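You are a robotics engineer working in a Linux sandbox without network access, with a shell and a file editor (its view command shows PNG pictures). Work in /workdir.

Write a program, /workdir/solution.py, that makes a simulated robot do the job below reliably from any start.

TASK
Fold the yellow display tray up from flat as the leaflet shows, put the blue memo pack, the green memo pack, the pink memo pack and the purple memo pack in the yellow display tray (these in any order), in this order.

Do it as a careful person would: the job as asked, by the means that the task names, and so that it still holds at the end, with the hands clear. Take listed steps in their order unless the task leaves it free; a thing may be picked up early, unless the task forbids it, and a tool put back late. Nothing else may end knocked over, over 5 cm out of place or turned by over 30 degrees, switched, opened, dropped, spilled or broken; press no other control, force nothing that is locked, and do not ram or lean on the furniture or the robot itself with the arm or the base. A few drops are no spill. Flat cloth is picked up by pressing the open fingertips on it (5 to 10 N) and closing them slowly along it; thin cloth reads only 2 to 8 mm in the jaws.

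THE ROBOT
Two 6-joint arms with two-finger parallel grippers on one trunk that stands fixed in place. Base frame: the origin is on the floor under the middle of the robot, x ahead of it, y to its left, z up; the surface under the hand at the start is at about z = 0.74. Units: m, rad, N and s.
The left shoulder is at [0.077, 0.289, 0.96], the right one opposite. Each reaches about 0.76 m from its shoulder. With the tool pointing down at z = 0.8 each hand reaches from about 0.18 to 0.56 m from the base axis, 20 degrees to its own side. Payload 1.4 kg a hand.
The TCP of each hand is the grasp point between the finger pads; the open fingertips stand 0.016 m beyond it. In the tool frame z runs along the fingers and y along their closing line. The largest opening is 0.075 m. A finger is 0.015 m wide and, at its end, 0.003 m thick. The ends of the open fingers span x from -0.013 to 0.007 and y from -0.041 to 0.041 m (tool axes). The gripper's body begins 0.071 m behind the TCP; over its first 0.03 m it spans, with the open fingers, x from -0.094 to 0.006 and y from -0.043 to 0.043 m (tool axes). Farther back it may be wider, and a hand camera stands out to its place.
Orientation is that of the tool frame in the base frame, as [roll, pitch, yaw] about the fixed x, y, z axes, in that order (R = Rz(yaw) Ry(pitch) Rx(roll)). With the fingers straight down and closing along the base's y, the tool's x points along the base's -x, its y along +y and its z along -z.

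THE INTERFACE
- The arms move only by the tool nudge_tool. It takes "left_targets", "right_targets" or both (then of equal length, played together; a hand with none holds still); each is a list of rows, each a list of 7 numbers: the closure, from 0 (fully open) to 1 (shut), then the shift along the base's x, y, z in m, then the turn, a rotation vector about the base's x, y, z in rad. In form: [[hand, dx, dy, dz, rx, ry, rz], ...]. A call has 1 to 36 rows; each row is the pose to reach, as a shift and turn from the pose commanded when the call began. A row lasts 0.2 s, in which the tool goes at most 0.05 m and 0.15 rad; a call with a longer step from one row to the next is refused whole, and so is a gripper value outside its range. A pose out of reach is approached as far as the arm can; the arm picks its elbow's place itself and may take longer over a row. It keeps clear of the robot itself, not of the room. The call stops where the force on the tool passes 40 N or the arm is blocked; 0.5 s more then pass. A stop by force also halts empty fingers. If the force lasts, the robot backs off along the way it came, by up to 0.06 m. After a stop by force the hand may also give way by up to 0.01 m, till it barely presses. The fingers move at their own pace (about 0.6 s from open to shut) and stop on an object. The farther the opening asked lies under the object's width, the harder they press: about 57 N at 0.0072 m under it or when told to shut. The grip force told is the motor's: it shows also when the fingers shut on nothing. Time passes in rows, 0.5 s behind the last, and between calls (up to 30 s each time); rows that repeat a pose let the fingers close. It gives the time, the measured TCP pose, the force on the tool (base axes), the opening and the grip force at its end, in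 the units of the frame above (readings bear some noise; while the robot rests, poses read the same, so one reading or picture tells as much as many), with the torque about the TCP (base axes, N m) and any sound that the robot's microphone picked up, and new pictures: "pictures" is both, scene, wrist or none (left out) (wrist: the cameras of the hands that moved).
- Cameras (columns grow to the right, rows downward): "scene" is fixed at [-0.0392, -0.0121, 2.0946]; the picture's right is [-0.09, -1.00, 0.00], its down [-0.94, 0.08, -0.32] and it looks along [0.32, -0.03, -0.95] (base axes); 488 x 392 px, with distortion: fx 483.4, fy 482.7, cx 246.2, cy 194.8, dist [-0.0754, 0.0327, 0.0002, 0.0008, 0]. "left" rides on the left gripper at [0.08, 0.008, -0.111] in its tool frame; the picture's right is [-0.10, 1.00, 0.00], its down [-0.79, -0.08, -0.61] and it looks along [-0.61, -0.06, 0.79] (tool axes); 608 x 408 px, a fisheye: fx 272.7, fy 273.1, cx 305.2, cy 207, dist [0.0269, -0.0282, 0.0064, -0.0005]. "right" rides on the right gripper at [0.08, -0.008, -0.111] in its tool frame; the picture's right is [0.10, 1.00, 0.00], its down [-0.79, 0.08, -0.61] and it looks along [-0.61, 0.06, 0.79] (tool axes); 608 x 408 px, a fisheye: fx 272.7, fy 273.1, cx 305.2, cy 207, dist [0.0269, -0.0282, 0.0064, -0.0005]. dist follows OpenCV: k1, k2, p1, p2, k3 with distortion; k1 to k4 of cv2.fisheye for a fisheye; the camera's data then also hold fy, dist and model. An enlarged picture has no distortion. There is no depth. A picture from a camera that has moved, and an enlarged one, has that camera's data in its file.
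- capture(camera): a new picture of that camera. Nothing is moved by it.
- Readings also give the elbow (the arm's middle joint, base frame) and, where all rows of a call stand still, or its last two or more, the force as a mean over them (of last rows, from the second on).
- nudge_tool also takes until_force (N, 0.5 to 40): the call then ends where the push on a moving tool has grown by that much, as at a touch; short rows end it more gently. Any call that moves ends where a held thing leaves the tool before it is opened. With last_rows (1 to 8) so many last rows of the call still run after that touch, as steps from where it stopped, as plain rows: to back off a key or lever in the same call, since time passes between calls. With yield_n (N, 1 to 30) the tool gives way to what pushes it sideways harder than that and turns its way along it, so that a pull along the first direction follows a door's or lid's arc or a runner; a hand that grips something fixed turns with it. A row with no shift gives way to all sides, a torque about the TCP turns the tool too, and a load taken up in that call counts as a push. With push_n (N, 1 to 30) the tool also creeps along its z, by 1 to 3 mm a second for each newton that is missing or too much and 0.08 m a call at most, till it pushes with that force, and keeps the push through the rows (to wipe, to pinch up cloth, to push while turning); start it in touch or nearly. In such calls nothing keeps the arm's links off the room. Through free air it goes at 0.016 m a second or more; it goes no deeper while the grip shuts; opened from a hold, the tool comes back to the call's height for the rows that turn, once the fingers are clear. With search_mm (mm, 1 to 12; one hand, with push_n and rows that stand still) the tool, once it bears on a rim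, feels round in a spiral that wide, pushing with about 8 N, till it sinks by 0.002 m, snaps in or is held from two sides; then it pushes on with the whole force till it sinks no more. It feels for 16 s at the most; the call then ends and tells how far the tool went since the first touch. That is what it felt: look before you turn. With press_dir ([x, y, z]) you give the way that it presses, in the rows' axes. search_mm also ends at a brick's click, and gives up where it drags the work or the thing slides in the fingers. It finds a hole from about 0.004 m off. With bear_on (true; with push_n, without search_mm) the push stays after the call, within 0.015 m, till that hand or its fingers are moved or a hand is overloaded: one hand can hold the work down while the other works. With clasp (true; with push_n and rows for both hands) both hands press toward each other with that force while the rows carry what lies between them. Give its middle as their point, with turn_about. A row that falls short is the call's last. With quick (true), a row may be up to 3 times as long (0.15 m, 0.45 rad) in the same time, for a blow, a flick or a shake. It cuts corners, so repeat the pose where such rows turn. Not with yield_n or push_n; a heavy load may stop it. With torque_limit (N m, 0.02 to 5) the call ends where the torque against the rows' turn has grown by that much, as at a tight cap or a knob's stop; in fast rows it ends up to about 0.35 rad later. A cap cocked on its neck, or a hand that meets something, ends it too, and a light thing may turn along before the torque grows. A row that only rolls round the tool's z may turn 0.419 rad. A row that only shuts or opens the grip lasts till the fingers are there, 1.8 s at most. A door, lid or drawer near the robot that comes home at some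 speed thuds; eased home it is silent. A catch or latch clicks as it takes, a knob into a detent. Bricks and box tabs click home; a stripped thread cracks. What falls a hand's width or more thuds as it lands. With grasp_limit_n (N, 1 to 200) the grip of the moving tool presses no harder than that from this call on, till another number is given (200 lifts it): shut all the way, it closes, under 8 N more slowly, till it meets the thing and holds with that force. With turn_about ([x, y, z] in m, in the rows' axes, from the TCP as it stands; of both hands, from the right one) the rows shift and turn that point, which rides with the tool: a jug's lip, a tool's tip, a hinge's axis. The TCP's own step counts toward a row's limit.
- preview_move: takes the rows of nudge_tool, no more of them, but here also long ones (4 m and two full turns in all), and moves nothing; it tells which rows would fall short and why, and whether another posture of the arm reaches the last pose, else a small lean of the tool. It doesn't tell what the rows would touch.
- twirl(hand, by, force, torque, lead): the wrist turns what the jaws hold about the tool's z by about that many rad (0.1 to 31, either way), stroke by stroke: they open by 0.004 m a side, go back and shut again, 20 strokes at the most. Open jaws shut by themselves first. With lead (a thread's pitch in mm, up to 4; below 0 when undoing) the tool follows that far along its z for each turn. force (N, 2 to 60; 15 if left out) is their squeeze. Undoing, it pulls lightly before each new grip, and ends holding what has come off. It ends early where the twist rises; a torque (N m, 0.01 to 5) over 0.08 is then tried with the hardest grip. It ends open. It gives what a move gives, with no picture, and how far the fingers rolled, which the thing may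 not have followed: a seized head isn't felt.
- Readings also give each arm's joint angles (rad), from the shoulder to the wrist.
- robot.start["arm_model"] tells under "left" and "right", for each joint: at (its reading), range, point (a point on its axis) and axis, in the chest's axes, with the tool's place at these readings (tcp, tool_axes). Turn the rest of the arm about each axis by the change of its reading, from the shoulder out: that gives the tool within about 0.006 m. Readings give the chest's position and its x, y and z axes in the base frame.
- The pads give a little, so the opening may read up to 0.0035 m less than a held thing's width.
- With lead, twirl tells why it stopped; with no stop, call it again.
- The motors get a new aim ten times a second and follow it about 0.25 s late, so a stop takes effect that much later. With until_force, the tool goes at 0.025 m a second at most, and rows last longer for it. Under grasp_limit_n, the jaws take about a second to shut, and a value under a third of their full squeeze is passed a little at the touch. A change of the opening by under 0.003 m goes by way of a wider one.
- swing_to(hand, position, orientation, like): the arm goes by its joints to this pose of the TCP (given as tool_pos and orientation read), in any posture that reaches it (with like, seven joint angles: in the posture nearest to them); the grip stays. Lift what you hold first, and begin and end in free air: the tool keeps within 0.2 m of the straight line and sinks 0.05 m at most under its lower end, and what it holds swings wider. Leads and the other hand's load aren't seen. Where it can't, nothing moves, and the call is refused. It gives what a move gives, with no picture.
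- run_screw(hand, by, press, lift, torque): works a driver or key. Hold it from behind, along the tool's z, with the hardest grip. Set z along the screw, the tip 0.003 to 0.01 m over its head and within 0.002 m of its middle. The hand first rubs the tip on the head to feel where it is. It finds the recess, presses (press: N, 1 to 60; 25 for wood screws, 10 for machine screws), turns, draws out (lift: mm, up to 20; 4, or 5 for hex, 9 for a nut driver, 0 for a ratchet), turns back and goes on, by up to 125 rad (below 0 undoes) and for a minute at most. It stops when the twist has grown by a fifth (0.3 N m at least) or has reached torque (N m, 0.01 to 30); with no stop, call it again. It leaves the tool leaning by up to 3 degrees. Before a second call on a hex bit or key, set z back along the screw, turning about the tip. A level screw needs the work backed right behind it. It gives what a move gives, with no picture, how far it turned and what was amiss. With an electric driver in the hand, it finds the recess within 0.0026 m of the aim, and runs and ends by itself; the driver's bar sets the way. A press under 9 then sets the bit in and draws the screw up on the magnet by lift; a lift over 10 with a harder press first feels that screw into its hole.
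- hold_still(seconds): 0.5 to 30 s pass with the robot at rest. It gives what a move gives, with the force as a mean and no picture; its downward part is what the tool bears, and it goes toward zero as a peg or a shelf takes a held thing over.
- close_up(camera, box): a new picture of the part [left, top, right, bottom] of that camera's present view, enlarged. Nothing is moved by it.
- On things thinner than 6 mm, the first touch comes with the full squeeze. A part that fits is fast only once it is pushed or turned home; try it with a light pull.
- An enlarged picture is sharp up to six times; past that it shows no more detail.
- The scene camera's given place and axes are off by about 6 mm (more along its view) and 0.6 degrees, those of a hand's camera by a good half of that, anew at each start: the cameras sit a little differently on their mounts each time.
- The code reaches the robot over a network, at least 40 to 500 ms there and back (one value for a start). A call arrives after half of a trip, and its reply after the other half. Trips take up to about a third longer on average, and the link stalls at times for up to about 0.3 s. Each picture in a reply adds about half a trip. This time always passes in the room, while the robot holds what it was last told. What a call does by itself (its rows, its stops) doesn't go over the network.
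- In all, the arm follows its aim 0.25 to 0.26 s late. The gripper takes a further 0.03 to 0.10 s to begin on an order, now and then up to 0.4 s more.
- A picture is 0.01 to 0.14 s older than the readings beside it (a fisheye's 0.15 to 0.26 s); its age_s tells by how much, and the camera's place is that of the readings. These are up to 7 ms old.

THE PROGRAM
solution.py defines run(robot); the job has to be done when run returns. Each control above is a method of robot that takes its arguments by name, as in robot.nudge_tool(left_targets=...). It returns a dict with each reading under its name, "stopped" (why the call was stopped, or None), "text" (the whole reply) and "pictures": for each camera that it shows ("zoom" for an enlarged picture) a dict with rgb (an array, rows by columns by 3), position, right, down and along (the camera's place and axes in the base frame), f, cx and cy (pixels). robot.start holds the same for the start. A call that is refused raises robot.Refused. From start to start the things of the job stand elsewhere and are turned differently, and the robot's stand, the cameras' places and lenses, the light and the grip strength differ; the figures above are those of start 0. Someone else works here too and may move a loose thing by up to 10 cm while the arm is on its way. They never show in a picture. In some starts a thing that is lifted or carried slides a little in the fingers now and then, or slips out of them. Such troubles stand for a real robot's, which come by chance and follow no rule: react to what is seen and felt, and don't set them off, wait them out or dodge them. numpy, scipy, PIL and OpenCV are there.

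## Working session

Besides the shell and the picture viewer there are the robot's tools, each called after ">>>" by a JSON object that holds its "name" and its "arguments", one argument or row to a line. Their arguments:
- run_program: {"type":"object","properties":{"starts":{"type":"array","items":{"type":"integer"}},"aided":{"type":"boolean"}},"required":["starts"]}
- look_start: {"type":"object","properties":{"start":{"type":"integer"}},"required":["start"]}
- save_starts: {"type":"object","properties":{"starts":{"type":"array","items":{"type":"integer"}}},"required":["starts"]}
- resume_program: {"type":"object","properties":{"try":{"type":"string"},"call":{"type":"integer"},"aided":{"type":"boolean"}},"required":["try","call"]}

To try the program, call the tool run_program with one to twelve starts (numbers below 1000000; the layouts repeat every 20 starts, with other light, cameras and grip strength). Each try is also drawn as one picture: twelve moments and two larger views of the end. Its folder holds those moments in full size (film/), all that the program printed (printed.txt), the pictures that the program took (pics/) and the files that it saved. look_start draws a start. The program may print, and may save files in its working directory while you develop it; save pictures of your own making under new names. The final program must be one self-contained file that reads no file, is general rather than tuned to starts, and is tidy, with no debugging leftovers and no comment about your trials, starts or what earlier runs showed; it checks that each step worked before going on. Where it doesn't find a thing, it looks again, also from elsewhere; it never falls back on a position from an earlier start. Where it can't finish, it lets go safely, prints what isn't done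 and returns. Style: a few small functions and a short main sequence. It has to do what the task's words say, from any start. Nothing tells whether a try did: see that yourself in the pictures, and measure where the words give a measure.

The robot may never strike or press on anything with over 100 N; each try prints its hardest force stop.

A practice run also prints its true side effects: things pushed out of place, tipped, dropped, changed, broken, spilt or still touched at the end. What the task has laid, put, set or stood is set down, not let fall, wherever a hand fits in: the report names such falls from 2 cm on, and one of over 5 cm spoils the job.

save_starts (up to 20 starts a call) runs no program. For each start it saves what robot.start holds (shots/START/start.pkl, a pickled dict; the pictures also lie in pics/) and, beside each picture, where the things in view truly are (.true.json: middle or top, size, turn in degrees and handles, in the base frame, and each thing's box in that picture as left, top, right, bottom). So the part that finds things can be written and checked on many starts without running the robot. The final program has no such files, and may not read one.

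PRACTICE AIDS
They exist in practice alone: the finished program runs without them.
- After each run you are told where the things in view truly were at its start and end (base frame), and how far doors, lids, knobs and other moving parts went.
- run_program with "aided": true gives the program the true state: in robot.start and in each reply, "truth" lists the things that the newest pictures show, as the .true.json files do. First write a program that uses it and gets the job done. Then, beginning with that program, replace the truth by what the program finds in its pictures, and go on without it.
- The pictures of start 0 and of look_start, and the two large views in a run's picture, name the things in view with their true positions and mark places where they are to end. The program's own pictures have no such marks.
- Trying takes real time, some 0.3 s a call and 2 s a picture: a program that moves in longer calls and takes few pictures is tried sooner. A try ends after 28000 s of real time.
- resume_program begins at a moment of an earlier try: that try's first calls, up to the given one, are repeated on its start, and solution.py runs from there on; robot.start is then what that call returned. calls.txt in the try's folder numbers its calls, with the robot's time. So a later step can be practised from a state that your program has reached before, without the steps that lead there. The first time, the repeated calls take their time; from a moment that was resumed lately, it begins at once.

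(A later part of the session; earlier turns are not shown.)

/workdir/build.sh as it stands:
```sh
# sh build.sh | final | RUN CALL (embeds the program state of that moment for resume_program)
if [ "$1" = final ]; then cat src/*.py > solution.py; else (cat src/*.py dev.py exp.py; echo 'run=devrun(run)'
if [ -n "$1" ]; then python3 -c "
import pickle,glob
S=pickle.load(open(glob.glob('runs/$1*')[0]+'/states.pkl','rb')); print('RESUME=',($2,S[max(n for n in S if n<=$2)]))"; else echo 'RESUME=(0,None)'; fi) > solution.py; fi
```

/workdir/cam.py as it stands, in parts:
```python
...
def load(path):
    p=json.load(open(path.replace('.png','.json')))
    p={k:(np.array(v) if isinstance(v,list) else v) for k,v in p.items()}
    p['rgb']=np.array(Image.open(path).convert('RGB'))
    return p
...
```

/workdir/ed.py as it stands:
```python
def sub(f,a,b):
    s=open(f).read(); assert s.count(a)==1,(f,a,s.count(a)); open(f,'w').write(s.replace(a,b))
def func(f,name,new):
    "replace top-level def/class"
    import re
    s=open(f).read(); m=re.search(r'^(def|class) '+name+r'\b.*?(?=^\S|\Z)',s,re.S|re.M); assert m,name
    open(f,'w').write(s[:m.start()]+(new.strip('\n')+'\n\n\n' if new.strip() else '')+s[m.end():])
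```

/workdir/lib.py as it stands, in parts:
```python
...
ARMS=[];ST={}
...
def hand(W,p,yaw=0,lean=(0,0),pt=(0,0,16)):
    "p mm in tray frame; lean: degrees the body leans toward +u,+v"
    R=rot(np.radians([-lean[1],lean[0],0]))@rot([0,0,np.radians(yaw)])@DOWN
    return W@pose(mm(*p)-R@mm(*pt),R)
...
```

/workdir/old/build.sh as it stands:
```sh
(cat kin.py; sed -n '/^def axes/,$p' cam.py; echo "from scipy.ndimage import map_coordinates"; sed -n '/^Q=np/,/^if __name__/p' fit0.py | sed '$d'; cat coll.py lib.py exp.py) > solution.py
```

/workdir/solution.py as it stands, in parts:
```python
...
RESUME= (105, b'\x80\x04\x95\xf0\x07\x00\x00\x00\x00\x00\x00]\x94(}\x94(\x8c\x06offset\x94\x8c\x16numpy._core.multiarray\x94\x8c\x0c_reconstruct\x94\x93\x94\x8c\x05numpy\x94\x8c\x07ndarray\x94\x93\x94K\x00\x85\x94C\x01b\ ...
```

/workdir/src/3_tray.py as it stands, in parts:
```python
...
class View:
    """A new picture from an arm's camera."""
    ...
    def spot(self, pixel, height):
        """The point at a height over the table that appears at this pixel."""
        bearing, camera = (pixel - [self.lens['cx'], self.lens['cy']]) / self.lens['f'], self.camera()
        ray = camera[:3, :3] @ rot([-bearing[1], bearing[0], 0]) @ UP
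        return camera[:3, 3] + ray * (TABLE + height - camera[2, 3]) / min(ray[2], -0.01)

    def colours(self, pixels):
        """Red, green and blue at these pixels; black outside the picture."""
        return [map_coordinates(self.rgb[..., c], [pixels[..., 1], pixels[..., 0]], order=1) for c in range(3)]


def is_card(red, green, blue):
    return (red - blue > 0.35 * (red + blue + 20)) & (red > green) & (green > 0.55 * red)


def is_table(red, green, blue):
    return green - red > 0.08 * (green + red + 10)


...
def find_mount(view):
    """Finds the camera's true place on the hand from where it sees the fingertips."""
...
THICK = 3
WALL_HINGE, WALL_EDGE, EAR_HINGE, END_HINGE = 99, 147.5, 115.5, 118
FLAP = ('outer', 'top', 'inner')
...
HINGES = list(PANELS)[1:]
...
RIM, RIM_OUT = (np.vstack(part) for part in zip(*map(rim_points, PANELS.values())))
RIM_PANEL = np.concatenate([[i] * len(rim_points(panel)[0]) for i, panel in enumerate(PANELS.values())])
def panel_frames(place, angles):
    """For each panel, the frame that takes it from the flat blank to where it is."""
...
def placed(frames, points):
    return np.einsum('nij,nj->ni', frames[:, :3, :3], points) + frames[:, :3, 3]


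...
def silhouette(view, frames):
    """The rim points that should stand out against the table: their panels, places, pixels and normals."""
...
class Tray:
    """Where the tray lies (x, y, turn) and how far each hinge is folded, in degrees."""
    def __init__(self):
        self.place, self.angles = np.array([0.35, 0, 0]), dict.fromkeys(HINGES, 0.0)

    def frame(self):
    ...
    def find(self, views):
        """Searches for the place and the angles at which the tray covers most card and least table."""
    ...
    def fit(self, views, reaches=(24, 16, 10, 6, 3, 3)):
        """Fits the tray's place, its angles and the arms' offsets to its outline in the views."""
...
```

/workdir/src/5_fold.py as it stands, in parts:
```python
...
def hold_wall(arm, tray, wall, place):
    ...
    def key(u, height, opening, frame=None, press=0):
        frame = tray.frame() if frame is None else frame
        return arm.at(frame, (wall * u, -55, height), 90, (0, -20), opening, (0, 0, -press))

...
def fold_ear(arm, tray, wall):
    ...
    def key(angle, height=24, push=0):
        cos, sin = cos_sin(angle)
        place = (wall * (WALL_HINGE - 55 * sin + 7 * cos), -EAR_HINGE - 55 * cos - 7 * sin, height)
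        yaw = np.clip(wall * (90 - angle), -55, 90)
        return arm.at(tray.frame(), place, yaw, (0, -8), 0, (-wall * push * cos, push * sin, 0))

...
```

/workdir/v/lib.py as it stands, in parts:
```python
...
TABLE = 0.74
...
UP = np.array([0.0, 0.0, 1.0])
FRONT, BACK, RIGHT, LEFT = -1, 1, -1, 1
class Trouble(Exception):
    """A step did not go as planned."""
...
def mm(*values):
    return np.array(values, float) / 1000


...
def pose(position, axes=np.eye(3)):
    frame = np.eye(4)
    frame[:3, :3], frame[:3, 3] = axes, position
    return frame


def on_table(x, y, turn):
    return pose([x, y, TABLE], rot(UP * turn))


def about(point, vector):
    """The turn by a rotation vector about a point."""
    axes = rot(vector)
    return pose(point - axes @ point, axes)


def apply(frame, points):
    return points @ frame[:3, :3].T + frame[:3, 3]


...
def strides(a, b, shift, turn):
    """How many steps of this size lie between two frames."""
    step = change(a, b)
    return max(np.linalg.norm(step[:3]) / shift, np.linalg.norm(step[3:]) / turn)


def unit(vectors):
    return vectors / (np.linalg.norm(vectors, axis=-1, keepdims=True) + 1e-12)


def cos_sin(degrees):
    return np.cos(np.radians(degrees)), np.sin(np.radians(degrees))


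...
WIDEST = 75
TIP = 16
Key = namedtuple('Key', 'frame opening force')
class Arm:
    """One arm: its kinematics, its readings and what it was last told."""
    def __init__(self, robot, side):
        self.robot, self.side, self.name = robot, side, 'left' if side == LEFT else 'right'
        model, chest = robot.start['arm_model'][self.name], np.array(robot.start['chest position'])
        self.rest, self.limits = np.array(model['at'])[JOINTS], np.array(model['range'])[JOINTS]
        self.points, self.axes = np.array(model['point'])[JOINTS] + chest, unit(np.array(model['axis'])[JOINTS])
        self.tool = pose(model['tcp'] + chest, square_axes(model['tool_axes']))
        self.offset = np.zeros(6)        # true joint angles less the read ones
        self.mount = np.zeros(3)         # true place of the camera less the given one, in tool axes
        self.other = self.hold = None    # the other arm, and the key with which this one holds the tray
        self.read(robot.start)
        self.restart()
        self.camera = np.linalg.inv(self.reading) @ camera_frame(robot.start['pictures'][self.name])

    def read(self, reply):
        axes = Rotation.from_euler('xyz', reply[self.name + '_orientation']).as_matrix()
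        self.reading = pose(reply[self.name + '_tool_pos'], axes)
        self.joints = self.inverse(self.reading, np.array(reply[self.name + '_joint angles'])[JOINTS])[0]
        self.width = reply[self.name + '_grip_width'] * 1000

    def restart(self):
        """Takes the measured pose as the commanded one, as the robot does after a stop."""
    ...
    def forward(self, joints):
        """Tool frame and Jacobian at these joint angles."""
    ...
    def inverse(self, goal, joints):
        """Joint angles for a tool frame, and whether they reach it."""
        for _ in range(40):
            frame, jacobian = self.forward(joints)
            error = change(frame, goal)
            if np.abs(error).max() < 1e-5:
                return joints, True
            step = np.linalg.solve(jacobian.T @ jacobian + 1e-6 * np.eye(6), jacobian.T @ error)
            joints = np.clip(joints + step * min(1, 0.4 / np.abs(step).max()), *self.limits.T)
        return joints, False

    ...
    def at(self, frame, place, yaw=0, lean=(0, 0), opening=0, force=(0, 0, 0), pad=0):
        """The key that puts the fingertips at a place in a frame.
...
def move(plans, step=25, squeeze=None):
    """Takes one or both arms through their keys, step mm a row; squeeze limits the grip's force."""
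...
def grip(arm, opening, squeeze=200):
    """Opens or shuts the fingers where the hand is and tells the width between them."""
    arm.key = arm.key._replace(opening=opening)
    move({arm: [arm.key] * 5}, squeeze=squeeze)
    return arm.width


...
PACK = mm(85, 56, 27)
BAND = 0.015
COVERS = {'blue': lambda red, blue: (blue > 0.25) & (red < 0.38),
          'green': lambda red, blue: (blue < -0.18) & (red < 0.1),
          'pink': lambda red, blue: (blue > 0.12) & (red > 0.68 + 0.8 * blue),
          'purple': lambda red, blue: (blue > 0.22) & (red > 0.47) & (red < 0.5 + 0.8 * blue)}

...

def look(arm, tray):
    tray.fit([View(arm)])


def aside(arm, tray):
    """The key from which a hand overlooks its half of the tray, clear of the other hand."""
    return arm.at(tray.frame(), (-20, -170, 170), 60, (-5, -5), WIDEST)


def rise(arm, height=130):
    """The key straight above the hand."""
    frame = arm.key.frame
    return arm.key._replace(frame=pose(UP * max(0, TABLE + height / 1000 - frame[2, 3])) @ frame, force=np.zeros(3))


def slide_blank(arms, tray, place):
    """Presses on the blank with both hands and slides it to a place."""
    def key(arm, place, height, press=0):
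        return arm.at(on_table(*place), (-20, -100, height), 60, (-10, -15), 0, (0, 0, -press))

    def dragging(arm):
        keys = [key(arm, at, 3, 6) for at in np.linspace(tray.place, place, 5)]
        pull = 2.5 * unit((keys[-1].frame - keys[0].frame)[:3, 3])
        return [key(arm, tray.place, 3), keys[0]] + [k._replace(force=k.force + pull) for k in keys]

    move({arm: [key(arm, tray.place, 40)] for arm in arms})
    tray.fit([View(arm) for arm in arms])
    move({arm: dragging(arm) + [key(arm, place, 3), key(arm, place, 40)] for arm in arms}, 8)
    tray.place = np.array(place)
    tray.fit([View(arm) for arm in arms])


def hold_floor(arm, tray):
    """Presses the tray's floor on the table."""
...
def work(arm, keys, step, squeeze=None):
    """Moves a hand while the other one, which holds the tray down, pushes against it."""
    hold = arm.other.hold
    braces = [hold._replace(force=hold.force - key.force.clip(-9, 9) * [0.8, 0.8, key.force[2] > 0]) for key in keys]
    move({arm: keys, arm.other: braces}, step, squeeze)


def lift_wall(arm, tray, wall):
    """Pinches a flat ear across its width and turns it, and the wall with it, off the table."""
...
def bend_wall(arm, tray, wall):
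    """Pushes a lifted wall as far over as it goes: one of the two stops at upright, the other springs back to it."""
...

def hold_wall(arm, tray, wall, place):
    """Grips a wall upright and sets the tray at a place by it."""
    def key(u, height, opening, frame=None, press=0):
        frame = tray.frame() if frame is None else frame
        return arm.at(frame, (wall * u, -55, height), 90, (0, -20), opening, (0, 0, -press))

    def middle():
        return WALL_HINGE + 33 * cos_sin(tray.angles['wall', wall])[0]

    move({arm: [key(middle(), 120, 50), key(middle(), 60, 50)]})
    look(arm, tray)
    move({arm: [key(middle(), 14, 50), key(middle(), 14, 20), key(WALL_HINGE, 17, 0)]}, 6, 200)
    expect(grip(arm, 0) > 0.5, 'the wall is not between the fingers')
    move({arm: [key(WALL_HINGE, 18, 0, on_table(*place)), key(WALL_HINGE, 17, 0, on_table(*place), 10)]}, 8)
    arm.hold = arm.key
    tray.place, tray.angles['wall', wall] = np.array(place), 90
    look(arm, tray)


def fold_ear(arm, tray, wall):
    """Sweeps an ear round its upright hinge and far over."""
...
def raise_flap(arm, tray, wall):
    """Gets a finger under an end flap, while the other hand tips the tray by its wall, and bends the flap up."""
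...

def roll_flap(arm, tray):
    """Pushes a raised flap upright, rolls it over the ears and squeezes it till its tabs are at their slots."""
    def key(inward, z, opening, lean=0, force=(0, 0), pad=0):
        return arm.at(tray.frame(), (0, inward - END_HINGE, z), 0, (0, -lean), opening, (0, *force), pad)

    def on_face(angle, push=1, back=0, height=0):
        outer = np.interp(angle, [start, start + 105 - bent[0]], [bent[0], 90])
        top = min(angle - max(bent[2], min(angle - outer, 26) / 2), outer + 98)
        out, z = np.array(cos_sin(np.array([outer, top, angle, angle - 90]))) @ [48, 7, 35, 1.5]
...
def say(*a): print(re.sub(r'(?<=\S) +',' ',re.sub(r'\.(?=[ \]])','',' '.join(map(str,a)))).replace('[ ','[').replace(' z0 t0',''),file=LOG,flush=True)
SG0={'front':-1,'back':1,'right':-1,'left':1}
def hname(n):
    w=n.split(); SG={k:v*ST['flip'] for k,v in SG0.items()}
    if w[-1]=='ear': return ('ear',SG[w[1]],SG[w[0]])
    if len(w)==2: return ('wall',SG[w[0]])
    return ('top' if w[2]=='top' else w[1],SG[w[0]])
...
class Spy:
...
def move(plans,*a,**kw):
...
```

```bash
cd /workdir && cat > v/e.py <<'EOF'
from ed import *
f='src/2_arm.py'
sub(f,"""        self.read(robot.start)
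""","""        self.clicks = 0                  # how many the robot has heard
        self.read(robot.start)
""")
sub(f,"""        self.width = reply[self.name + '_grip_width'] * 1000
""","""        self.width = reply[self.name + '_grip_width'] * 1000
        self.clicks += reply.get('text', '').count('click')
""")
sub(f,"""            frame, jacobian = self.forward(joints)
            moving""","""            frame, jacobian = self.forward(joints)
            expect(strides(frame, key.frame, 0.02, 0.2) < 1, 'a pose is out of reach')
            moving""")
f='src/5_fold.py'
func(f,'look','''
def look(arm, tray):
    """Makes sure that the tray is where it was, and finds the hand's true place over it."""
    view = View(arm)
    tray.fit([view])
    pixels, normals = silhouette(view, panel_frames(tray.place, tray.angles.values()))[2:]
    wrong = is_table(*view.colours(pixels - 8 * normals)) | is_card(*view.colours(pixels + 8 * normals))
    expect(wrong.mean() < 0.3, 'the tray is not where it was')
''')
func(f,'aside','''
def survey(arms, tray, opening=0):
    """Takes each hand up over its half of the tray and finds how the tray lies and is folded."""
    move({arm: [rise(arm), arm.at(BASE, (330, -170, 170), 60, (-5, -5), opening)] for arm in arms})
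    views = [View(arm) for arm in arms]
    for view in views if opening else []:
        find_mount(view)
    tray.find(views)
''')
func(f,'rise','''
def rise(arm, height=130):
    """The key straight above the hand."""
    frame = arm.key.frame
    return Key(pose(UP * max(0, TABLE + height / 1000 - frame[2, 3])) @ frame, arm.key.opening, np.zeros(3))


def let_go(arms):
    """Eases off, opens the fingers and lifts both hands clear."""
    for arm in arms:
        arm.key = Key(arm.frame(), arm.key.opening, np.zeros(3))
    move({arm: [arm.key] * 2 + [arm.key._replace(opening=min(arm.width + 20, WIDEST))] * 3 for arm in arms})
    move({arm: [rise(arm, 100)] for arm in arms}, 12)
''')
func(f,'roll_flap','''
def at_end(arm, tray, inward, z, opening, push=(0, 0), lean=0, pad=0):
    """The key for the middle of an end wall, with the fingers closing across it."""
    return arm.at(tray.frame(), (0, inward - END_HINGE, z), 0, (0, -lean), opening, (0, *push), pad)


def roll_flap(arm, tray):
    """Pushes a raised flap upright and rolls it over the ears with one fingertip, while the other one backs it."""
    def on_face(angle, push=1, back=0, height=0):
        outer = np.interp(angle, [start, start + 105 - bent[0]], [bent[0], 90])
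        top = min(angle - max(bent[2], min(angle - outer, 26) / 2), outer + 98)
        out, z = np.array(cos_sin(np.array([outer, top, angle, angle - 90]))) @ [48, 7, 34, 1.5]
        opening, lean = np.interp(angle, [160, 190, 230], [62, 54, 40]), np.interp(angle, [140, 230], [25, 0])
        cos, sin = cos_sin(min(angle, 180))
        return at_end(arm, tray, -out - back, z + 1.5 + height, opening, (3 * push * sin, 4 * push * cos), lean, 1)

    bent = [tray.angles[part, arm.side] for part in FLAP]
    start = sum(bent)
    move({arm: [on_face(start, 0, 25, 50), on_face(start, 0, 25)]}, 15)
    look(arm, tray)
    work(arm, [on_face(angle) for angle in np.linspace(start, 225, 14)], 6)
    work(arm, [at_end(arm, tray, 14, 20, 32, (0, -5)), at_end(arm, tray, 10, 16, 24, (0, -4))], 4)
    expect(arm.width < 27, 'the flap did not roll over')


def lock_flap(arm, tray):
    """Squeezes the rolled flap till its tabs drop in their slots, then presses them home from above."""
    def key(inward, z, opening, press=0):
        return at_end(arm, tray, inward, z, opening, (0, -press))

    clicks = arm.clicks
    work(arm, [key(12, 10, 29, 5)] * 4 + [key(4, 9, 0, -2)] * 4, 5, 200)
    expect(5 < arm.width < 12, 'the inner wall did not close')
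    middle = END_HINGE - abs(apply(np.linalg.inv(tray.frame()) @ arm.frame(), mm(0, 0, TIP))[1])
    eased = [key(middle, 8, arm.width + 1.8)] * 8 + [key(middle, 8, arm.width + 5)] * 2
    work(arm, eased + [key(middle, 14, 36), key(middle, 66, 36), key(middle, 66, 0)], 8)
    for shift in (2, 5, -1):
        presses = [key(middle + shift, z, 0, press) for z, press in ((62, 0), (52, 0), (50, 20), (50, 20), (50, 20))]
        move({arm: presses + presses[1::-1]}, 6)
        if arm.clicks > clicks:
            break
    expect(arm.clicks > clicks, 'the tabs did not click')
    tray.angles.update({(part, arm.side): 90 for part in FLAP})
    tray.locked.add(arm.side)
''')
sub(f,"def hold_wall(arm, tray, wall, place):\n    \"\"\"Grips a wall upright and sets the tray at a place by it.\"\"\"","def hold_wall(arm, tray, wall):\n    \"\"\"Grips a wall upright, sets the tray at its home by it and holds it down.\"\"\"")
sub(f,"[key(WALL_HINGE, 18, 0, on_table(*place)), key(WALL_HINGE, 17, 0, on_table(*place), 10)]","[key(WALL_HINGE, 18, 0, on_table(*tray.home)), key(WALL_HINGE, 17, 0, on_table(*tray.home), 10)]")
sub(f,"tray.place, tray.angles['wall', wall] = np.array(place), 90","tray.place, tray.angles['wall', wall] = tray.home, 88")
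sub(f,'''def slide_blank(arms, tray, place):
    """Presses on the blank with both hands and slides it to a place."""''','''def slide_blank(arms, tray):
    """Presses on the blank with both hands and slides it to its home."""''')
sub(f,"np.linspace(tray.place, place, 5)","np.linspace(tray.place, tray.home, 5)")
sub(f,"""[key(arm, place, 3), key(arm, place, 40)] for arm in arms}, 8)
    tray.place = np.array(place)
    tray.fit([View(arm) for arm in arms])
""","""[key(arm, tray.home, 3)] for arm in arms}, 8)
    tray.place = tray.home
""")
sub(f,"""    tray.fit([View(arm) for arm in arms])
    move({arm: dragging""","""    for arm in arms:
        look(arm, tray)
    move({arm: dragging""")
f='src/3_tray.py'
sub(f,'''        self.place, self.angles = np.array([0.35, 0, 0]), dict.fromkeys(HINGES, 0.0)
''','''        self.place = self.home = np.array([0.35, 0, 0])        # at its home both hands reach all of it
        self.angles = dict.fromkeys(HINGES, 0.0)
        self.locked = set()                                    # the ends whose tabs have clicked
''')
sub('src/1_geom.py','''def about(point, vector):''','''BASE = on_table(0, 0, 0)


def about(point, vector):''')
EOF
PYTHONPATH=. python3 v/e.py; mv src/4_packs.py src/6_packs.py
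cat >> src/6_packs.py <<'EOF'
def find_packs(arms):
    """Looks over the table from several places. Gives the packs' frames by colour, and the views."""
    views, best = [], dict.fromkeys(COVERS, (0, None))
    for place, yaw, lean in LOOKOUTS:
        move({arm: [rise(arm), arm.at(BASE, place, yaw, (lean, 0))] for arm in arms}, 40)
        views += [View(arm) for arm in arms]
        for colour in COVERS:
            best[colour] = max([best[colour]] + [pack_in(view, colour) for view in views[-2:]], key=lambda p: p[0])
        if len(views) > 2 and all(sure > 2 for sure, _ in best.values()):
            break
    return {colour: frame for colour, (sure, frame) in best.items() if sure}, views


def arm_for(arms, frame):
    return min(arms, key=lambda arm: reach(arm, frame[:3, 3])[0])


def reach(arm, point):
    """Distance and bearing (degrees, inward) of a point from the arm's shoulder."""
    ahead, left = (point - arm.points[0])[:2]
    return np.hypot(ahead, left), np.degrees(np.arctan2(-arm.side * left, ahead))


def handy(arm, point):
    """Whether a hand that points straight down can take a pack here, however it is turned."""
    return point[0] > 0.295 and reach(arm, point)[0] < 0.455


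def in_the_way(point, tray, margin=0):
    """Whether a pack here is where the blank will slide or where the hands will work on it."""
    def within(place, size):
        return (np.abs(apply(np.linalg.inv(on_table(*place)), point)[:2]) < mm(*size) + margin).all()

    return within(tray.home, (195, 330)) or any(within(at, (190, 275)) for at in np.linspace(tray.place, tray.home, 4))


def in_tray(frame, tray):
    return (np.abs(apply(np.linalg.inv(tray.frame()), frame[:3, 3])[:2]) < mm(85, 95)).all()


def free_spot(arm, tray, packs, colour, views):
    """The nearest bare and handy spot of the table to which a pack can slide without pushing anything."""
    start = np.r_[packs[colour][:2, 3], TABLE]
    outline = np.array([(a, b, 0) for a in (-0.5, 0, 0.5) for b in (-0.5, 0, 0.5)]) * PACK
    things = np.vstack([apply(frame, outline) for name, frame in packs.items() if name != colour]
                       + [placed(panel_frames(tray.place, tray.angles.values())[RIM_PANEL], RIM)[::4]])
    ring = np.array([mm(*cos_sin(angle), 0) * radius for angle in range(0, 360, 20) for radius in (35, 70)])

    def cost(spot):
        gaps = np.linalg.norm((np.linspace(start, spot, 12)[:, None] - things)[..., :2], axis=2).min(1)
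        bare = np.any([is_table(*view.colours(view.pixels(spot + ring))) for view in views], axis=0)
        bare |= np.linalg.norm(spot + ring - start, axis=1) < 0.055
        crowding = np.maximum(0.06 - gaps, 0).sum() + max(0.085 - gaps[-1], 0)
        return np.linalg.norm(spot - start) + 6 * crowding + 3 * np.mean(~bare)

    grid = [np.array([x, arm.side * y, TABLE]) for x in np.arange(0.33, 0.5, 0.02) for y in np.arange(0.3, 0.56, 0.02)]
    return min((spot for spot in grid if reach(arm, spot)[0] < 0.425 and not in_the_way(spot, tray, 0.025)), key=cost)


def close_in(arm, packs, colour, key):
    """Brings the hand over a pack by key(frame, height), looking till the pack lies right under it."""
    for height in (110, 60, 60, 60):
        before = packs[colour]
        move({arm: [key(before, height)]})
        sure, frame = pack_in(View(arm), colour)
        expect(sure, f'the {colour} pack is not where it was')
        packs[colour] = frame
        if height < 100 and np.linalg.norm((frame - before)[:2, 3]) < 0.015:
            return frame
    raise Trouble(f'the {colour} pack does not keep still')


def slide_pack(arm, packs, colour, spot):
    """Presses on a pack and slides it to a spot."""
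    def key(frame, height, force=(0, 0, 0)):
        distance, bearing = reach(arm, frame[:3, 3])
        lean = np.interp(distance, [0.15, 0.3, 0.45, 0.68], [15, 0, 0, -45]) * np.array(cos_sin(bearing))
        key = arm.at(pose(frame[:3, 3]), (0, 0, height), min(80, bearing + 100), lean, 20)
        return key._replace(force=np.array(force))

    start = close_in(arm, packs, colour, key)
    path = [pose(point) for point in np.linspace(start[:3, 3], spot, 5)]
    force = 3 * unit(spot - start[:3, 3]) - 6 * UP
    move({arm: [key(start, 27), key(start, 27, -6 * UP)] + [key(frame, 27, force) for frame in path]}, 10)


def pick_pack(arm, packs, colour):
    """Takes a pack across its width and lifts it."""
    def key(frame, height, opening=WIDEST):
        turn, easy = np.degrees(np.arctan2(-arm.side * frame[1, 0], frame[0, 0])), reach(arm, frame[:3, 3])[1] + 15
        yaws.append(yaws[-1] + (turn - yaws[-1] + 90) % 180 - 90 if yaws else easy + (turn - easy + 90) % 180 - 90)
        return arm.at(pose(frame[:3, 3]), (0, 0, height), yaws[-1], (0, 0), opening)

    yaws = []
    move({arm: [rise(arm), beside(arm, WIDEST)]}, 40)
    frame = close_in(arm, packs, colour, key)
    move({arm: [key(frame, 40), key(frame, GRASP)]}, 8)
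    expect(strides(arm.frame(), arm.key.frame, 0.011, 1) < 1, 'the fingers did not get round the pack')
    expect(50 < grip(arm, 0, 40) < 62, f'the {colour} pack is not between the fingers')
    move({arm: [key(frame, CARRY, 0)]}, 12)


def beside(arm, opening):
    """The key by way of which a hand goes between the tray and its side of the table."""
    return arm.at(BASE, (370, -260, CARRY + 10), 20, (0, 0), opening)


def lay_pack(arm, tray, wall):
    """Carries the held pack to a corner of the tray and sets it down there."""
    def key(height, opening=0, press=0):
        return arm.at(tray.frame(), (wall * 41, -50, height), 90, (0, 0), opening, (0, 0, -press))

    move({arm: [beside(arm, 0), key(CARRY)]}, 20)
    expect(arm.width > 45, 'the pack slipped out')
    look(arm, tray)
    move({arm: [key(CARRY), key(GRASP + 12), key(GRASP + THICK, press=5)]}, 8)
    move({arm: [key(GRASP + THICK), key(GRASP + THICK, 66)] + [key(GRASP + THICK, 66)] * 3 + [key(70, 66)]}, 10)


EOF
python3 - <<'EOF'
from ed import *
sub('src/6_packs.py',"BAND = 0.015\n","""BAND = 0.015
GRASP, CARRY = 8, 78        # heights of the fingertips
LOOKOUTS = [((290, -320, 270), 0, 0), ((410, -360, 250), 0, -20), ((460, -280, 240), 0, -35),
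            ((350, -170, 220), 60, -5), ((380, -450, 250), -30, -15)]
""")
EOF
cat > src/7_main.py <<'EOF'
# ---------------------------------------------------------------- the job

def ensure(job, arms, tray, step, *details, tries=5):
    """Repeats a step, with a fresh look at the tray after each go, till it finds nothing left to do."""
    complaint = 'it does not stay so'
    for _ in range(tries):
        try:
            if step(arms, tray, *details):
                return
        except (Trouble, arms[0].robot.Refused) as trouble:
            complaint = trouble
        let_go(arms)
        survey(arms, tray)
    raise Trouble(f'{job}: {complaint}')


def worker(arms, end):
    return next(arm for arm in arms if arm.side == end)


def slack_wall(tray):
    return min((BACK, FRONT), key=lambda wall: min(tray.angles['wall', wall], 72))


def room_made(arms, tray):
    packs, views = find_packs(arms)
    for colour, frame in sorted(packs.items(), key=lambda item: -abs(item[1][1, 3])):
        arm = arm_for(arms, frame)
        if in_the_way(frame[:3, 3], tray) or not handy(arm, frame[:3, 3]):
            return slide_pack(arm, packs, colour, free_spot(arm, tray, packs, colour, views))
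    return True


def blank_at_home(arms, tray):
    return (np.abs(tray.place - tray.home) < [0.012, 0.015, 0.06]).all() or slide_blank(arms, tray)


def walls_up(arms, tray):
    angles = {wall: tray.angles['wall', wall] for wall in (FRONT, BACK)}
    low = [wall for wall, angle in angles.items() if angle < 47 or max(angles.values()) < 73]
    arm = worker(arms, RIGHT)
    if low:
        hold_floor(arm.other, tray)
    for wall in low:
        if angles[wall] < 15:
            lift_wall(arm, tray, wall)
        bend_wall(arm, tray, wall)
    return not low


def ears_in(arms, tray, end):
    out = [wall for wall in (FRONT, BACK) if tray.angles['ear', wall, end] < 60]
    arm = worker(arms, end)
    if out:
        hold_wall(arm.other, tray, slack_wall(tray))
    for wall in out:
        fold_ear(arm, tray, wall)
    return not out


def end_closed(arms, tray, end):
    if end in tray.locked and tray.angles['outer', end] > 75:
        return True
    arm, wall = worker(arms, end), slack_wall(tray)
    hold_wall(arm.other, tray, wall)
    if tray.angles['outer', end] < 35:
        raise_flap(arm, tray, wall)
    if tray.angles['outer', end] < 75:
        roll_flap(arm, tray)
    else:
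        move({arm: [at_end(arm, tray, 8, 70, 29)]})
        look(arm, tray)
    lock_flap(arm, tray)


def packs_in(arms, tray):
    packs, views = find_packs(arms)
    for colour, frame in packs.items():
        arm = arm_for(arms, frame)
        if in_tray(frame, tray):
            continue
        if not handy(arm, frame[:3, 3]):
            return slide_pack(arm, packs, colour, free_spot(arm, tray, packs, colour, views))
        pick_pack(arm, packs, colour)
        corners = {wall: apply(tray.frame(), mm(wall * 41, arm.side * 50, 0)) for wall in (BACK, FRONT)}
        return lay_pack(arm, tray, max(corners, key=lambda wall: min(0.06, *(np.linalg.norm(f[:3, 3] - corners[wall]) for f in packs.values()))))
    expect(len(packs) == len(COVERS), 'a pack is not to be found')
    return True


def run(robot):
    arms = Arm(robot, LEFT), Arm(robot, RIGHT)
    arms[0].other, arms[1].other = arms[::-1]
    tray = Tray()
    try:
        survey(arms, tray, WIDEST)
        tray.home[0] = np.clip(apply(tray.frame(), RIM)[:, 0].min() + 0.11, 0.35, 0.37)
        ensure('make room', arms, tray, room_made, tries=10)
        ensure('slide the blank within reach', arms, tray, blank_at_home)
        ensure('fold the long walls up', arms, tray, walls_up)
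        for end in (RIGHT, LEFT):
            ensure('fold the ears in', arms, tray, ears_in, end)
        for end in (LEFT, RIGHT):
            ensure('close the end walls', arms, tray, end_closed, end)
        ensure('put the packs in the tray', arms, tray, packs_in, tries=12)
    except Trouble as trouble:
        print('Not done:', trouble)
EOF
cat > exp.py <<'EOF'
_ensure=ensure
def ensure(job,arms,tray,step,*d,**kw):
    def s(*a):
        try: r=step(*a)
        except Exception as e: say('## TROUBLE',step.__name__,repr(e)); raise
        say('##',step.__name__,d,'done' if r else 'went',ST['n']); return r
    _ensure(job,arms,tray,s,*d,**kw)
_pack_in=pack_in
def pk(c,F):
    t=ST['packs'].get(c); return f"{c[:2]}{(F[:3,3]*1e3-[0,0,740]).round()}{np.degrees(np.arctan2(F[1,0],F[0,0]))%180:.0f}"+(f" T{(np.array(t['centre'])*1e3-[0,0,754]).round()}{(t['yaw']+90)%180:.0f}" if t else '')
def pack_in(v,c):
    q,F=_pack_in(v,c)
    if traceback.extract_stack()[-2].name=='close_in': say('   pack',v.n,round(q,2),q and pk(c,F))
    return q,F
_fp=find_packs
def find_packs(arms):
    p,v=_fp(arms); say('   packs',len(v),*[pk(c,F) for c,F in p.items()]); return p,v
EOF
cat > dry.py <<'EOF'
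# dry.py home_x [slack wall] : offline reach/gap check of the fold
import sys,json,pickle,os
os.system('cat src/*.py dev.py > v/lib.py'); os.chdir('v'); RESUME=(0,None); exec(compile(open('lib.py').read(),'v/lib.py','exec')); os.chdir('..')
n=10
class Fake:
    Refused=KeyError
    def __init__(s):
        s.start=pickle.load(open(f'shots/{n}/start.pkl','rb')); s.r=dict(s.start,text='clock',stopped=None)
    def nudge_tool(s,**kw):
        for a in ARMS:
            if a.name+'_targets' not in kw: continue
            q=ST['plan'][a];T=a.forward(q)[0]; s.r[a.name+'_tool_pos']=T[:3,3]; s.r[a.name+'_orientation']=Rotation.from_matrix(T[:3,:3]).as_euler('xyz'); s.r[a.name+'_joint angles']=np.insert(q,2,0); s.r[a.name+'_grip_width']=0.075*(1-kw[a.name+'_targets'][-1][0])
        return s.r
    def capture(s,**kw): return s.r
def expect(c,t):
    if not c and 'reach' in t: ST['far']=ST.get('far',set())|{[f.name for f in traceback.extract_stack()][-5]}
def look(*a): pass
ST['fake']=1; robot=Spy(Fake()); arms=L,R=Arm(robot,LEFT),Arm(robot,RIGHT); L.other,R.other=R,L; tray=Tray(); Tray.find=lambda *a:None
tray.place=tray.home=np.array([float(sys.argv[1]),0,0]); slack=int((sys.argv+[1])[2])
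def go(step,*a): step(arms,tray,*a); let_go(arms); survey(arms,tray)
survey(arms,tray)
if slack:
    go(walls_up); tray.angles['wall',slack]=56
    def slack_wall(t): return slack
    for e in(RIGHT,LEFT): go(ears_in,e); tray.angles['wall',slack]=56
    for e in(LEFT,RIGHT): go(end_closed,e)
else:
    for x,y,t in((.21,-.38,0),(.22,-.25,0),(.24,-.52,0),(.71,-.2,0),(.7,-.43,0),(.45,-.15,0),(.3,-.3,0),(.3,-.55,-.6),(.3,-.55,.9),(.3,-.55,1.1),(.52,-.3,1.9),(.52,-.3,1.7),(.44,-.55,0)):
        F=on_table(x,y,t); say('GAP --',x,y,t)
        def pack_in(v,c): return 3,F
        p,V=find_packs(arms)
        if handy(R,F[:3,3]): pick_pack(R,p,'pink'); lay_pack(R,tray,1 if t>1 else -1)
        else: slide_pack(R,p,'pink',np.array([.4,-.4,.74]))
        let_go(arms); survey(arms,tray)
T=open('v/log.txt').read()
print('\n'.join(l for l in T.split('\n') if 'GAP' in l or 'LIMIT' in l) or 'dry ok',ST.get('far',''))
EOF
for a in "0.35 1" "0.35 -1" "0.38 1" "0.35 0"; do echo == $a; python3 dry.py $a; done
```

```text
== 0.35 1
  GAP BODY bend_wall:625 (-5, 'right', 5, 8)
  GAP lock_flap:724 (-41, (28, 21), 4)
  GAP lock_flap:727 (-35, (28, 29), 0)
  GAP lock_flap:727 (-35, (28, 29), 0)
  GAP lock_flap:727 (-33, (28, 29), 0)
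  GAP let_go:538 (-33, (28, 29), 0)
  GAP let_go:539 (-36, (28, 22), 2)
  GAP survey:521 (-36, (28, 22), 0)
  GAP lock_flap:724 (-41, (21, 28), 4)
  GAP lock_flap:727 (-35, (29, 28), 0)
  GAP lock_flap:727 (-35, (29, 28), 0)
  GAP lock_flap:727 (-33, (29, 28), 0)
  GAP let_go:538 (-33, (29, 28), 0)
  GAP let_go:539 (-36, (22, 28), 2)
  GAP survey:521 (-36, (22, 28), 0) 
== 0.35 -1
  GAP BODY bend_wall:625 (-5, 'right', 5, 8)
  GAP fold_ear:667 (-21, (18, 18), 33)
  GAP fold_ear:668 (-11, (18, 18), 0)
  GAP fold_ear:667 (-21, (16, 16), 33)
  GAP fold_ear:668 (-11, (16, 16), 0)
  GAP lock_flap:724 (-26, (27, 19), 14)
  GAP lock_flap:727 (-18, (27, 28), 0)
  GAP lock_flap:727 (-20, (27, 28), 0)
  GAP lock_flap:727 (-17, (27, 28), 0)
  GAP let_go:538 (-17, (27, 28), 0)
  GAP let_go:539 (-25, (27, 19), 2)
  GAP survey:521 (-25, (27, 19), 0)
  GAP lock_flap:724 (-26, (19, 27), 14)
  GAP lock_flap:727 (-18, (28, 27), 0)
  GAP lock_flap:727 (-20, (28, 27), 0)
  GAP lock_flap:727 (-17, (28, 27), 0)
  GAP let_go:538 (-17, (28, 27), 0)
  GAP let_go:539 (-25, (19, 27), 2)
  GAP survey:521 (-25, (19, 27), 0) 
== 0.38 1
  GAP lock_flap:724 (-39, (28, 21), 4)
  GAP lock_flap:727 (-34, (28, 29), 0)
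  GAP lock_flap:727 (-35, (28, 29), 0)
  GAP lock_flap:727 (-33, (28, 29), 0)
  GAP let_go:538 (-33, (28, 29), 0)
  GAP let_go:539 (-34, (28, 22), 2)
  GAP survey:521 (-34, (28, 22), 0)
  GAP lock_flap:724 (-39, (21, 28), 4)
  GAP lock_flap:727 (-34, (29, 28), 0)
  GAP lock_flap:727 (-35, (29, 28), 0)
  GAP lock_flap:727 (-33, (29, 28), 0)
  GAP let_go:538 (-33, (29, 28), 0)
  GAP let_go:539 (-34, (22, 28), 2)
  GAP survey:521 (-34, (22, 28), 0) 
== 0.35 0
GAP -- 0.21 -0.38 0
  LIMIT find_packs:806 (0.04, 'left', 4, 12)
  LIMIT find_packs:806 (0.04, 'left', 4, 0)
GAP -- 0.22 -0.25 0
  LIMIT find_packs:806 (0.04, 'left', 4, 12)
  LIMIT find_packs:806 (0.04, 'left', 4, 0)
GAP -- 0.24 -0.52 0
  LIMIT find_packs:806 (0.04, 'left', 4, 12)
  LIMIT find_packs:806 (0.04, 'left', 4, 0)
GAP -- 0.71 -0.2 0
  LIMIT find_packs:806 (0.04, 'left', 4, 12)
  LIMIT find_packs:806 (0.04, 'left', 4, 0)
GAP -- 0.7 -0.43 0
  LIMIT find_packs:806 (0.04, 'left', 4, 12)
  LIMIT find_packs:806 (0.04, 'left', 4, 0)
GAP -- 0.45 -0.15 0
  LIMIT find_packs:806 (0.04, 'left', 4, 12)
  LIMIT find_packs:806 (0.04, 'left', 4, 0)
GAP -- 0.3 -0.3 0
  LIMIT find_packs:806 (0.04, 'left', 4, 12)
  LIMIT find_packs:806 (0.04, 'left', 4, 0)
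GAP -- 0.3 -0.55 -0.6
  LIMIT find_packs:806 (0.04, 'left', 4, 12)
  LIMIT find_packs:806 (0.04, 'left', 4, 0)
GAP -- 0.3 -0.55 0.9
  LIMIT find_packs:806 (0.04, 'left', 4, 12)
  LIMIT find_packs:806 (0.04, 'left', 4, 0)
GAP -- 0.3 -0.55 1.1
  LIMIT find_packs:806 (0.04, 'left', 4, 12)
  LIMIT find_packs:806 (0.04, 'left', 4, 0)
GAP -- 0.52 -0.3 1.9
  LIMIT find_packs:806 (0.04, 'left', 4, 12)
  LIMIT find_packs:806 (0.04, 'left', 4, 0)
GAP -- 0.52 -0.3 1.7
  LIMIT find_packs:806 (0.04, 'left', 4, 12)
  LIMIT find_packs:806 (0.04, 'left', 4, 0)
GAP -- 0.44 -0.55 0
  LIMIT find_packs:806 (0.04, 'left', 4, 12)
  LIMIT find_packs:806 (0.04, 'left', 4, 0) 
```

```bash
cd /workdir && python3 dry.py 0.35 1 >/dev/null; sed -n 724p v/lib.py; grep -B4 -A2 'GAP lock_flap:724' v/log.txt | head -8 | cut -c1-150
```

```text
    work(arm, eased + [key(middle, 14, 36), key(middle, 66, 36), key(middle, 66, 0)], 8)
94 roll_flap:707 L[-0 232 54] e[-0 -0 -0] F[-1 1 -1] w62.0 
95 roll_flap:709 L[-0 107 25] e[-0 0 -0] F[-1 1 -1] w41.7 
96 roll_flap:710 L[-0 108 16] e[-0 0 -0] F[-1 1 -1] w24.0 
97 lock_flap:720 L[-0 114 9] e[-0 0 -0] F[-1 1 -1] w0.0 
  GAP lock_flap:724 (-41, (28, 21), 4)
99 lock_flap:724 L[-0 0 66] e[-0 0 -0] F[-1 1 -1] w0.0 
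  GAP lock_flap:727 (-35, (28, 29), 0)
--
```

```bash
cd /workdir && python3 - <<'EOF'
from ed import *
f='src/5_fold.py'
sub(f,"END_HINGE - abs(apply","END_HINGE - 1000 * abs(apply")
sub(f,"(wall * u, -55, height), 90, (0, -20)","(wall * u, -62, height), 90, (0, -24)")
sub(f,"place, yaw, (0, -8), 0,","place, yaw, (0, -8 - max(yaw, 0) / 8), 0,")
sub('src/6_packs.py',"((290, -320, 270), 0, 0)","((290, -320, 250), 0, -3)")
EOF
for a in "0.35 1" "0.35 -1" "0.38 1" "0.38 -1" "0.35 0"; do echo == $a; python3 dry.py $a | grep -v 'GAP --'; done; sh build.sh
```

```text
== 0.35 1
  GAP BODY bend_wall:625 (-5, 'right', 5, 8) 
== 0.35 -1
  GAP BODY bend_wall:625 (-5, 'right', 5, 8)
  GAP fold_ear:667 (3, (18, 18), 33)
  GAP fold_ear:668 (9, (18, 18), 0)
  GAP fold_ear:667 (3, (16, 16), 33)
  GAP fold_ear:668 (9, (16, 16), 0) 
== 0.38 1
dry ok 
== 0.38 -1
  GAP fold_ear:667 (3, (18, 18), 33)
  GAP fold_ear:668 (9, (18, 18), 0)
  GAP fold_ear:667 (3, (16, 16), 33)
  GAP fold_ear:668 (9, (16, 16), 0) 
== 0.35 0
```

```bash
cd /workdir && python3 - <<'EOF'
from ed import *
f='src/5_fold.py'
sub(f,"place, yaw, (0, -8 - max(yaw, 0) / 8), 0,","place, yaw, (0, -lean), 0,")
sub(f,"""        yaw = np.clip(wall * (90 - angle), -55, 90)
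""","""        yaw, lean = np.clip(wall * (90 - angle), -55, 90), np.interp(angle, [90, 150], [8, 22 if wall == FRONT else 8])
""")
EOF
python3 dry.py 0.35 -1; sh build.sh
```

```text
  GAP BODY bend_wall:625 (-5, 'right', 5, 8) 
```

>>> {"name": "run_program", "arguments": {
  "starts": [10,5],
  "aided": true
}}

```text
start 10: the program ran to its end; ended at 433 s after 189 calls; force stops 0; side effects: display back is still touched; picture: runs/049_start10/film.png
truly, at the start (base frame, m): yellow display tray middle [0.407, -0.028, 0.741], turned -75.0 degrees; blue memo pack middle [0.265, 0.334, 0.754], turned 126.0 degrees; yellow display tray inside top [0.411, -0.027, 0.743], turned -75.0 degrees; green memo pack middle [0.515, 0.284, 0.754], turned 143.0 degrees; pink memo pack middle [0.274, -0.313, 0.754], turned -170.0 degrees; purple memo pack middle [0.532, -0.32, 0.754], turned -156.0 degrees; yellow display tray front wall middle [0.288, -0.06, 0.741], turned to 0.0 degrees (shut 90.0, open 0.0); yellow display tray right front ear middle [0.331, -0.214, 0.741], turned to 0.0 degrees (shut 90.0, open 0.0); yellow display tray left front ear middle [0.249, 0.095, 0.741], turned to 0.0 degrees (shut 90.0, open 0.0); yellow display tray right outer wall middle [0.444, -0.166, 0.741], turned to 0.0 degrees (shut 90.0, open 0.0); yellow display tray right wall top middle [0.451, -0.192, 0.741], turned to 0.0 degrees (shut 90.0, open 0.0); yellow display tray left outer wall middle [0.371, 0.109, 0.741], turned to 0.0 degrees (shut 90.0, open 0.0); yellow display tray left wall top middle [0.364, 0.136, 0.741], turned to 0.0 degrees (shut 90.0, open 0.0); yellow display tray right inner wall middle [0.458, -0.218, 0.741], turned to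 0.0 degrees (shut 90.0, open 0.0); yellow display tray left inner wall middle [0.357, 0.162, 0.741], turned to 0.0 degrees (shut 90.0, open 0.0); yellow display tray back wall middle [0.526, 0.004, 0.741], turned to 0.0 degrees (shut 90.0, open 0.0)
truly, at the end (base frame, m): yellow display tray middle [0.346, 0.001, 0.741], turned -88.0 degrees; yellow display tray inside top [0.35, 0.001, 0.743], turned -88.0 degrees; pink memo pack middle [0.342, -0.379, 0.754], turned -170.0 degrees; purple memo pack middle [0.466, -0.354, 0.754], turned -156.0 degrees; yellow display tray left front ear middle [0.221, 0.153, 0.762], turned to -25.5 degrees (shut 90.0, open 0.0); yellow display tray back wall middle [0.447, 0.004, 0.766], turned to 86.2 degrees (shut 90.0, open 0.0); yellow display tray right back ear middle [0.407, -0.122, 0.767], turned to 77.6 degrees (shut 90.0, open 0.0); yellow display tray right outer wall middle [0.351, -0.141, 0.742], turned to 0.2 degrees (shut 90.0, open 0.0); yellow display tray right wall top middle [0.351, -0.169, 0.742], turned to -0.2 degrees (shut 90.0, open 0.0); yellow display tray left wall top middle [0.341, 0.171, 0.742], turned to -0.0 degrees (shut 90.0, open 0.0); yellow display tray left outer wall middle [0.342, 0.143, 0.742], turned to 0.1 degrees (shut 90.0, open 0.0); yellow display tray left inner wall middle [0.34, 0.198, 0.742], turned to -0.0 degrees (shut 90.0, open 0.0); yellow display tray right inner wall middle [0.352, -0.196, 0.742], turned to 0.2 degrees (shut 90.0, open 0.0); yellow display tray right front ear middle [0.293, -0.121, 0.769], turned to 83.6 degrees (shut 90.0, open 0.0); yellow display tray front wall middle [0.245, -0.002, 0.766], turned to 83.4 degrees (shut 90.0, open 0.0); yellow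 display tray left back ear middle [0.442, 0.164, 0.764], turned to 0.0 degrees (shut 90.0, open 0.0)
truly, parts that move: yellow display tray front wall turns from 90 (shut) to 0 (open) degrees: 0 at the start, 0 to 141.5 on the way, 83.4 at the end; yellow display tray right front ear turns from 90 (shut) to 0 (open) degrees: 0 at the start, -28.4 to 152.1 on the way, 83.6 at the end; yellow display tray left front ear turns from 90 (shut) to 0 (open) degrees: 0 at the start, -28.4 to 0 on the way, -25.5 at the end; yellow display tray right outer wall turns from 90 (shut) to 0 (open) degrees: 0 at the start, 0 to 0.3 on the way, 0.2 at the end; yellow display tray right wall top turns from 90 (shut) to 0 (open) degrees: 0 at the start, -0.2 to 0 on the way, -0.2 at the end; yellow display tray left outer wall turns from 90 (shut) to 0 (open) degrees: 0 at the start, 0 to 0.2 on the way, 0.1 at the end; yellow display tray left wall top turns from 90 (shut) to 0 (open) degrees: 0 at the start, 0 to 0 on the way, -0 at the end; yellow display tray right inner wall turns from 90 (shut) to 0 (open) degrees: 0 at the start, 0 to 0.2 on the way, 0.2 at the end
Not done: a pose was out of reach

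start 5: the program ran to its end; ended at 775 s after 317 calls; force stops 1, the hardest at 40 N; side effects: none; picture: runs/049_start5/film.png
truly, at the start (base frame, m): yellow display tray middle [0.338, -0.1, 0.741], turned 80.0 degrees; blue memo pack middle [0.252, 0.253, 0.754], turned -101.0 degrees; yellow display tray inside top [0.334, -0.1, 0.743], turned 80.0 degrees; green memo pack middle [0.432, 0.32, 0.754], turned -21.0 degrees; pink memo pack middle [0.258, -0.434, 0.754], turned -56.0 degrees; purple memo pack middle [0.451, -0.444, 0.754], turned 73.0 degrees; yellow display tray right back ear middle [0.247, 0.078, 0.741], turned to 0.0 degrees (shut 90.0, open 0.0); yellow display tray right outer wall middle [0.364, 0.04, 0.741], turned to 0.0 degrees (shut 90.0, open 0.0); yellow display tray right wall top middle [0.368, 0.067, 0.741], turned to 0.0 degrees (shut 90.0, open 0.0); yellow display tray right inner wall middle [0.373, 0.093, 0.741], turned to 0.0 degrees (shut 90.0, open 0.0); yellow display tray back wall middle [0.217, -0.079, 0.741], turned to 0.0 degrees (shut 90.0, open 0.0); yellow display tray left outer wall middle [0.313, -0.241, 0.741], turned to 0.0 degrees (shut 90.0, open 0.0); yellow display tray left wall top middle [0.308, -0.268, 0.741], turned to 0.0 degrees (shut 90.0, open 0.0); yellow display tray left inner wall middle [0.303, -0.294, 0.741], turned to 0.0 degrees (shut 90.0, open 0.0); yellow display tray right front ear middle [0.486, 0.035, 0.741], turned to 0.0 degrees (shut 90.0, open 0.0); yellow display tray left back ear middle [0.19, -0.236, 0.741], turned to 0.0 degrees (shut 90.0, open 0.0)
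truly, at the end (base frame, m): yellow display tray middle [0.343, -0.016, 0.741], turned 90.0 degrees; blue memo pack middle [0.356, 0.379, 0.754], turned -100.0 degrees; yellow display tray inside top [0.339, -0.016, 0.743], turned 90.0 degrees; green memo pack middle [0.447, 0.358, 0.754], turned -21.0 degrees; pink memo pack middle [0.342, -0.424, 0.754], turned -47.0 degrees; purple memo pack middle [0.451, -0.444, 0.754], turned 73.0 degrees; yellow display tray right wall top middle [0.344, 0.099, 0.79], turned to 88.7 degrees (shut 90.0, open 0.0); yellow display tray left wall top middle [0.341, -0.18, 0.759], turned to 84.7 degrees (shut 90.0, open 0.0); yellow display tray left back ear middle [0.288, -0.13, 0.764], turned to 90.5 degrees (shut 90.0, open 0.0); yellow display tray left inner wall middle [0.342, -0.157, 0.754], turned to 97.5 degrees (shut 90.0, open 0.0); yellow display tray right outer wall middle [0.344, 0.103, 0.766], turned to 89.4 degrees (shut 90.0, open 0.0); yellow display tray right inner wall middle [0.344, 0.096, 0.766], turned to 90.4 degrees (shut 90.0, open 0.0); yellow display tray left outer wall middle [0.342, -0.157, 0.748], turned to 16.5 degrees (shut 90.0, open 0.0); yellow display tray left front ear middle [0.398, -0.131, 0.768], turned to 90.3 degrees (shut 90.0, open 0.0); yellow display tray back wall middle [0.244, -0.015, 0.766], turned to 89.9 degrees (shut 90.0, open 0.0); yellow display tray front wall middle [0.444, -0.017, 0.766], turned to 85.4 degrees (shut 90.0, open 0.0)
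truly, parts that move: yellow display tray right back ear turns from 90 (shut) to 0 (open) degrees: 0 at the start, -10.2 to 145.4 on the way, 89.7 at the end; yellow display tray right outer wall turns from 90 (shut) to 0 (open) degrees: 0 at the start, 0 to 90.7 on the way, 89.4 at the end; yellow display tray right wall top turns from 90 (shut) to 0 (open) degrees: 0 at the start, 0 to 99.2 on the way, 88.7 at the end; yellow display tray right inner wall turns from 90 (shut) to 0 (open) degrees: 0 at the start, 0 to 109.9 on the way, 90.4 at the end; yellow display tray back wall turns from 90 (shut) to 0 (open) degrees: 0 at the start, 0 to 134.9 on the way, 89.9 at the end; yellow display tray left outer wall turns from 90 (shut) to 0 (open) degrees: 0 at the start, -0.7 to 90.5 on the way, 16.5 at the end; yellow display tray left wall top turns from 90 (shut) to 0 (open) degrees: 0 at the start, -0.2 to 99.7 on the way, 84.7 at the end; yellow display tray left inner wall turns from 90 (shut) to 0 (open) degrees: 0 at the start, 0 to 110.6 on the way, 97.5 at the end
Not done: close the end walls: the inner wall did not close
```

```bash
cd /workdir && cat > sum.sh <<'EOF'
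# sum.sh N : stage summary of the last N runs
for D in $(ls -d runs/* | tail -${1:-1}); do echo == $D; grep '^##\|!!\|Error\|GAP\|LIMIT' $D/log.txt | grep -v 'GAP BODY bend\| done ' | sed 's/ nudge_tool//; s/; the commanded pose.*//; s/ (the readings.*//; s/^ *//; s/## //; s/ () went//; s/,) went/)/; s/heard: //' | cut -c1-150 | tr '\n' ';'; echo; done
EOF
sh sum.sh 2
```

```text
== runs/049_start10
room_made 14;room_made 30;room_made 46;room_made 62;blank_at_home 77;blank_at_home 86;blank_at_home 95;walls_up 153;GAP BODY fold_ear:667 (-5, 'right', 10, 1);ears_in (-1) 174;GAP BODY fold_ear:667 (-12, 'left', 12, 1);!! 188 ["left hand out of reach, approached as far as the arm can: row 3 (row 3: the arm would meet the robot's body; short by 0.006 m and 0.0 rad)"];TROUBLE ears_in Trouble('a pose was out of reach');GAP BODY let_go:538 (-6, 'left', 12, 0);!! 189 ["left hand out of reach, approached as far as the arm can: row 3 (row 3: the arm would meet the robot's body; short by 0.01 m and 0.157 rad)"];
== runs/049_start5
LIMIT survey:521 (0.05, 'right', 4, 0);room_made 14;room_made 30;room_made 46;blank_at_home 61;!! 99 ['stopped in row 6 (right hand): the force on the tool passed its limit at 40 N;walls_up 118;ears_in (-1) 139;ears_in (1) 160;TROUBLE end_closed Trouble('the tabs did not click');TROUBLE end_closed Trouble('the tabs did not click');!! 222 ['click, click'];end_closed (1) 222;TROUBLE end_closed Trouble('the tabs did not click');TROUBLE end_closed Trouble('the tabs did not click');TROUBLE end_closed Trouble('the inner wall did not close');TROUBLE end_closed Trouble('the inner wall did not close');TROUBLE end_closed Trouble('the inner wall did not close');
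```

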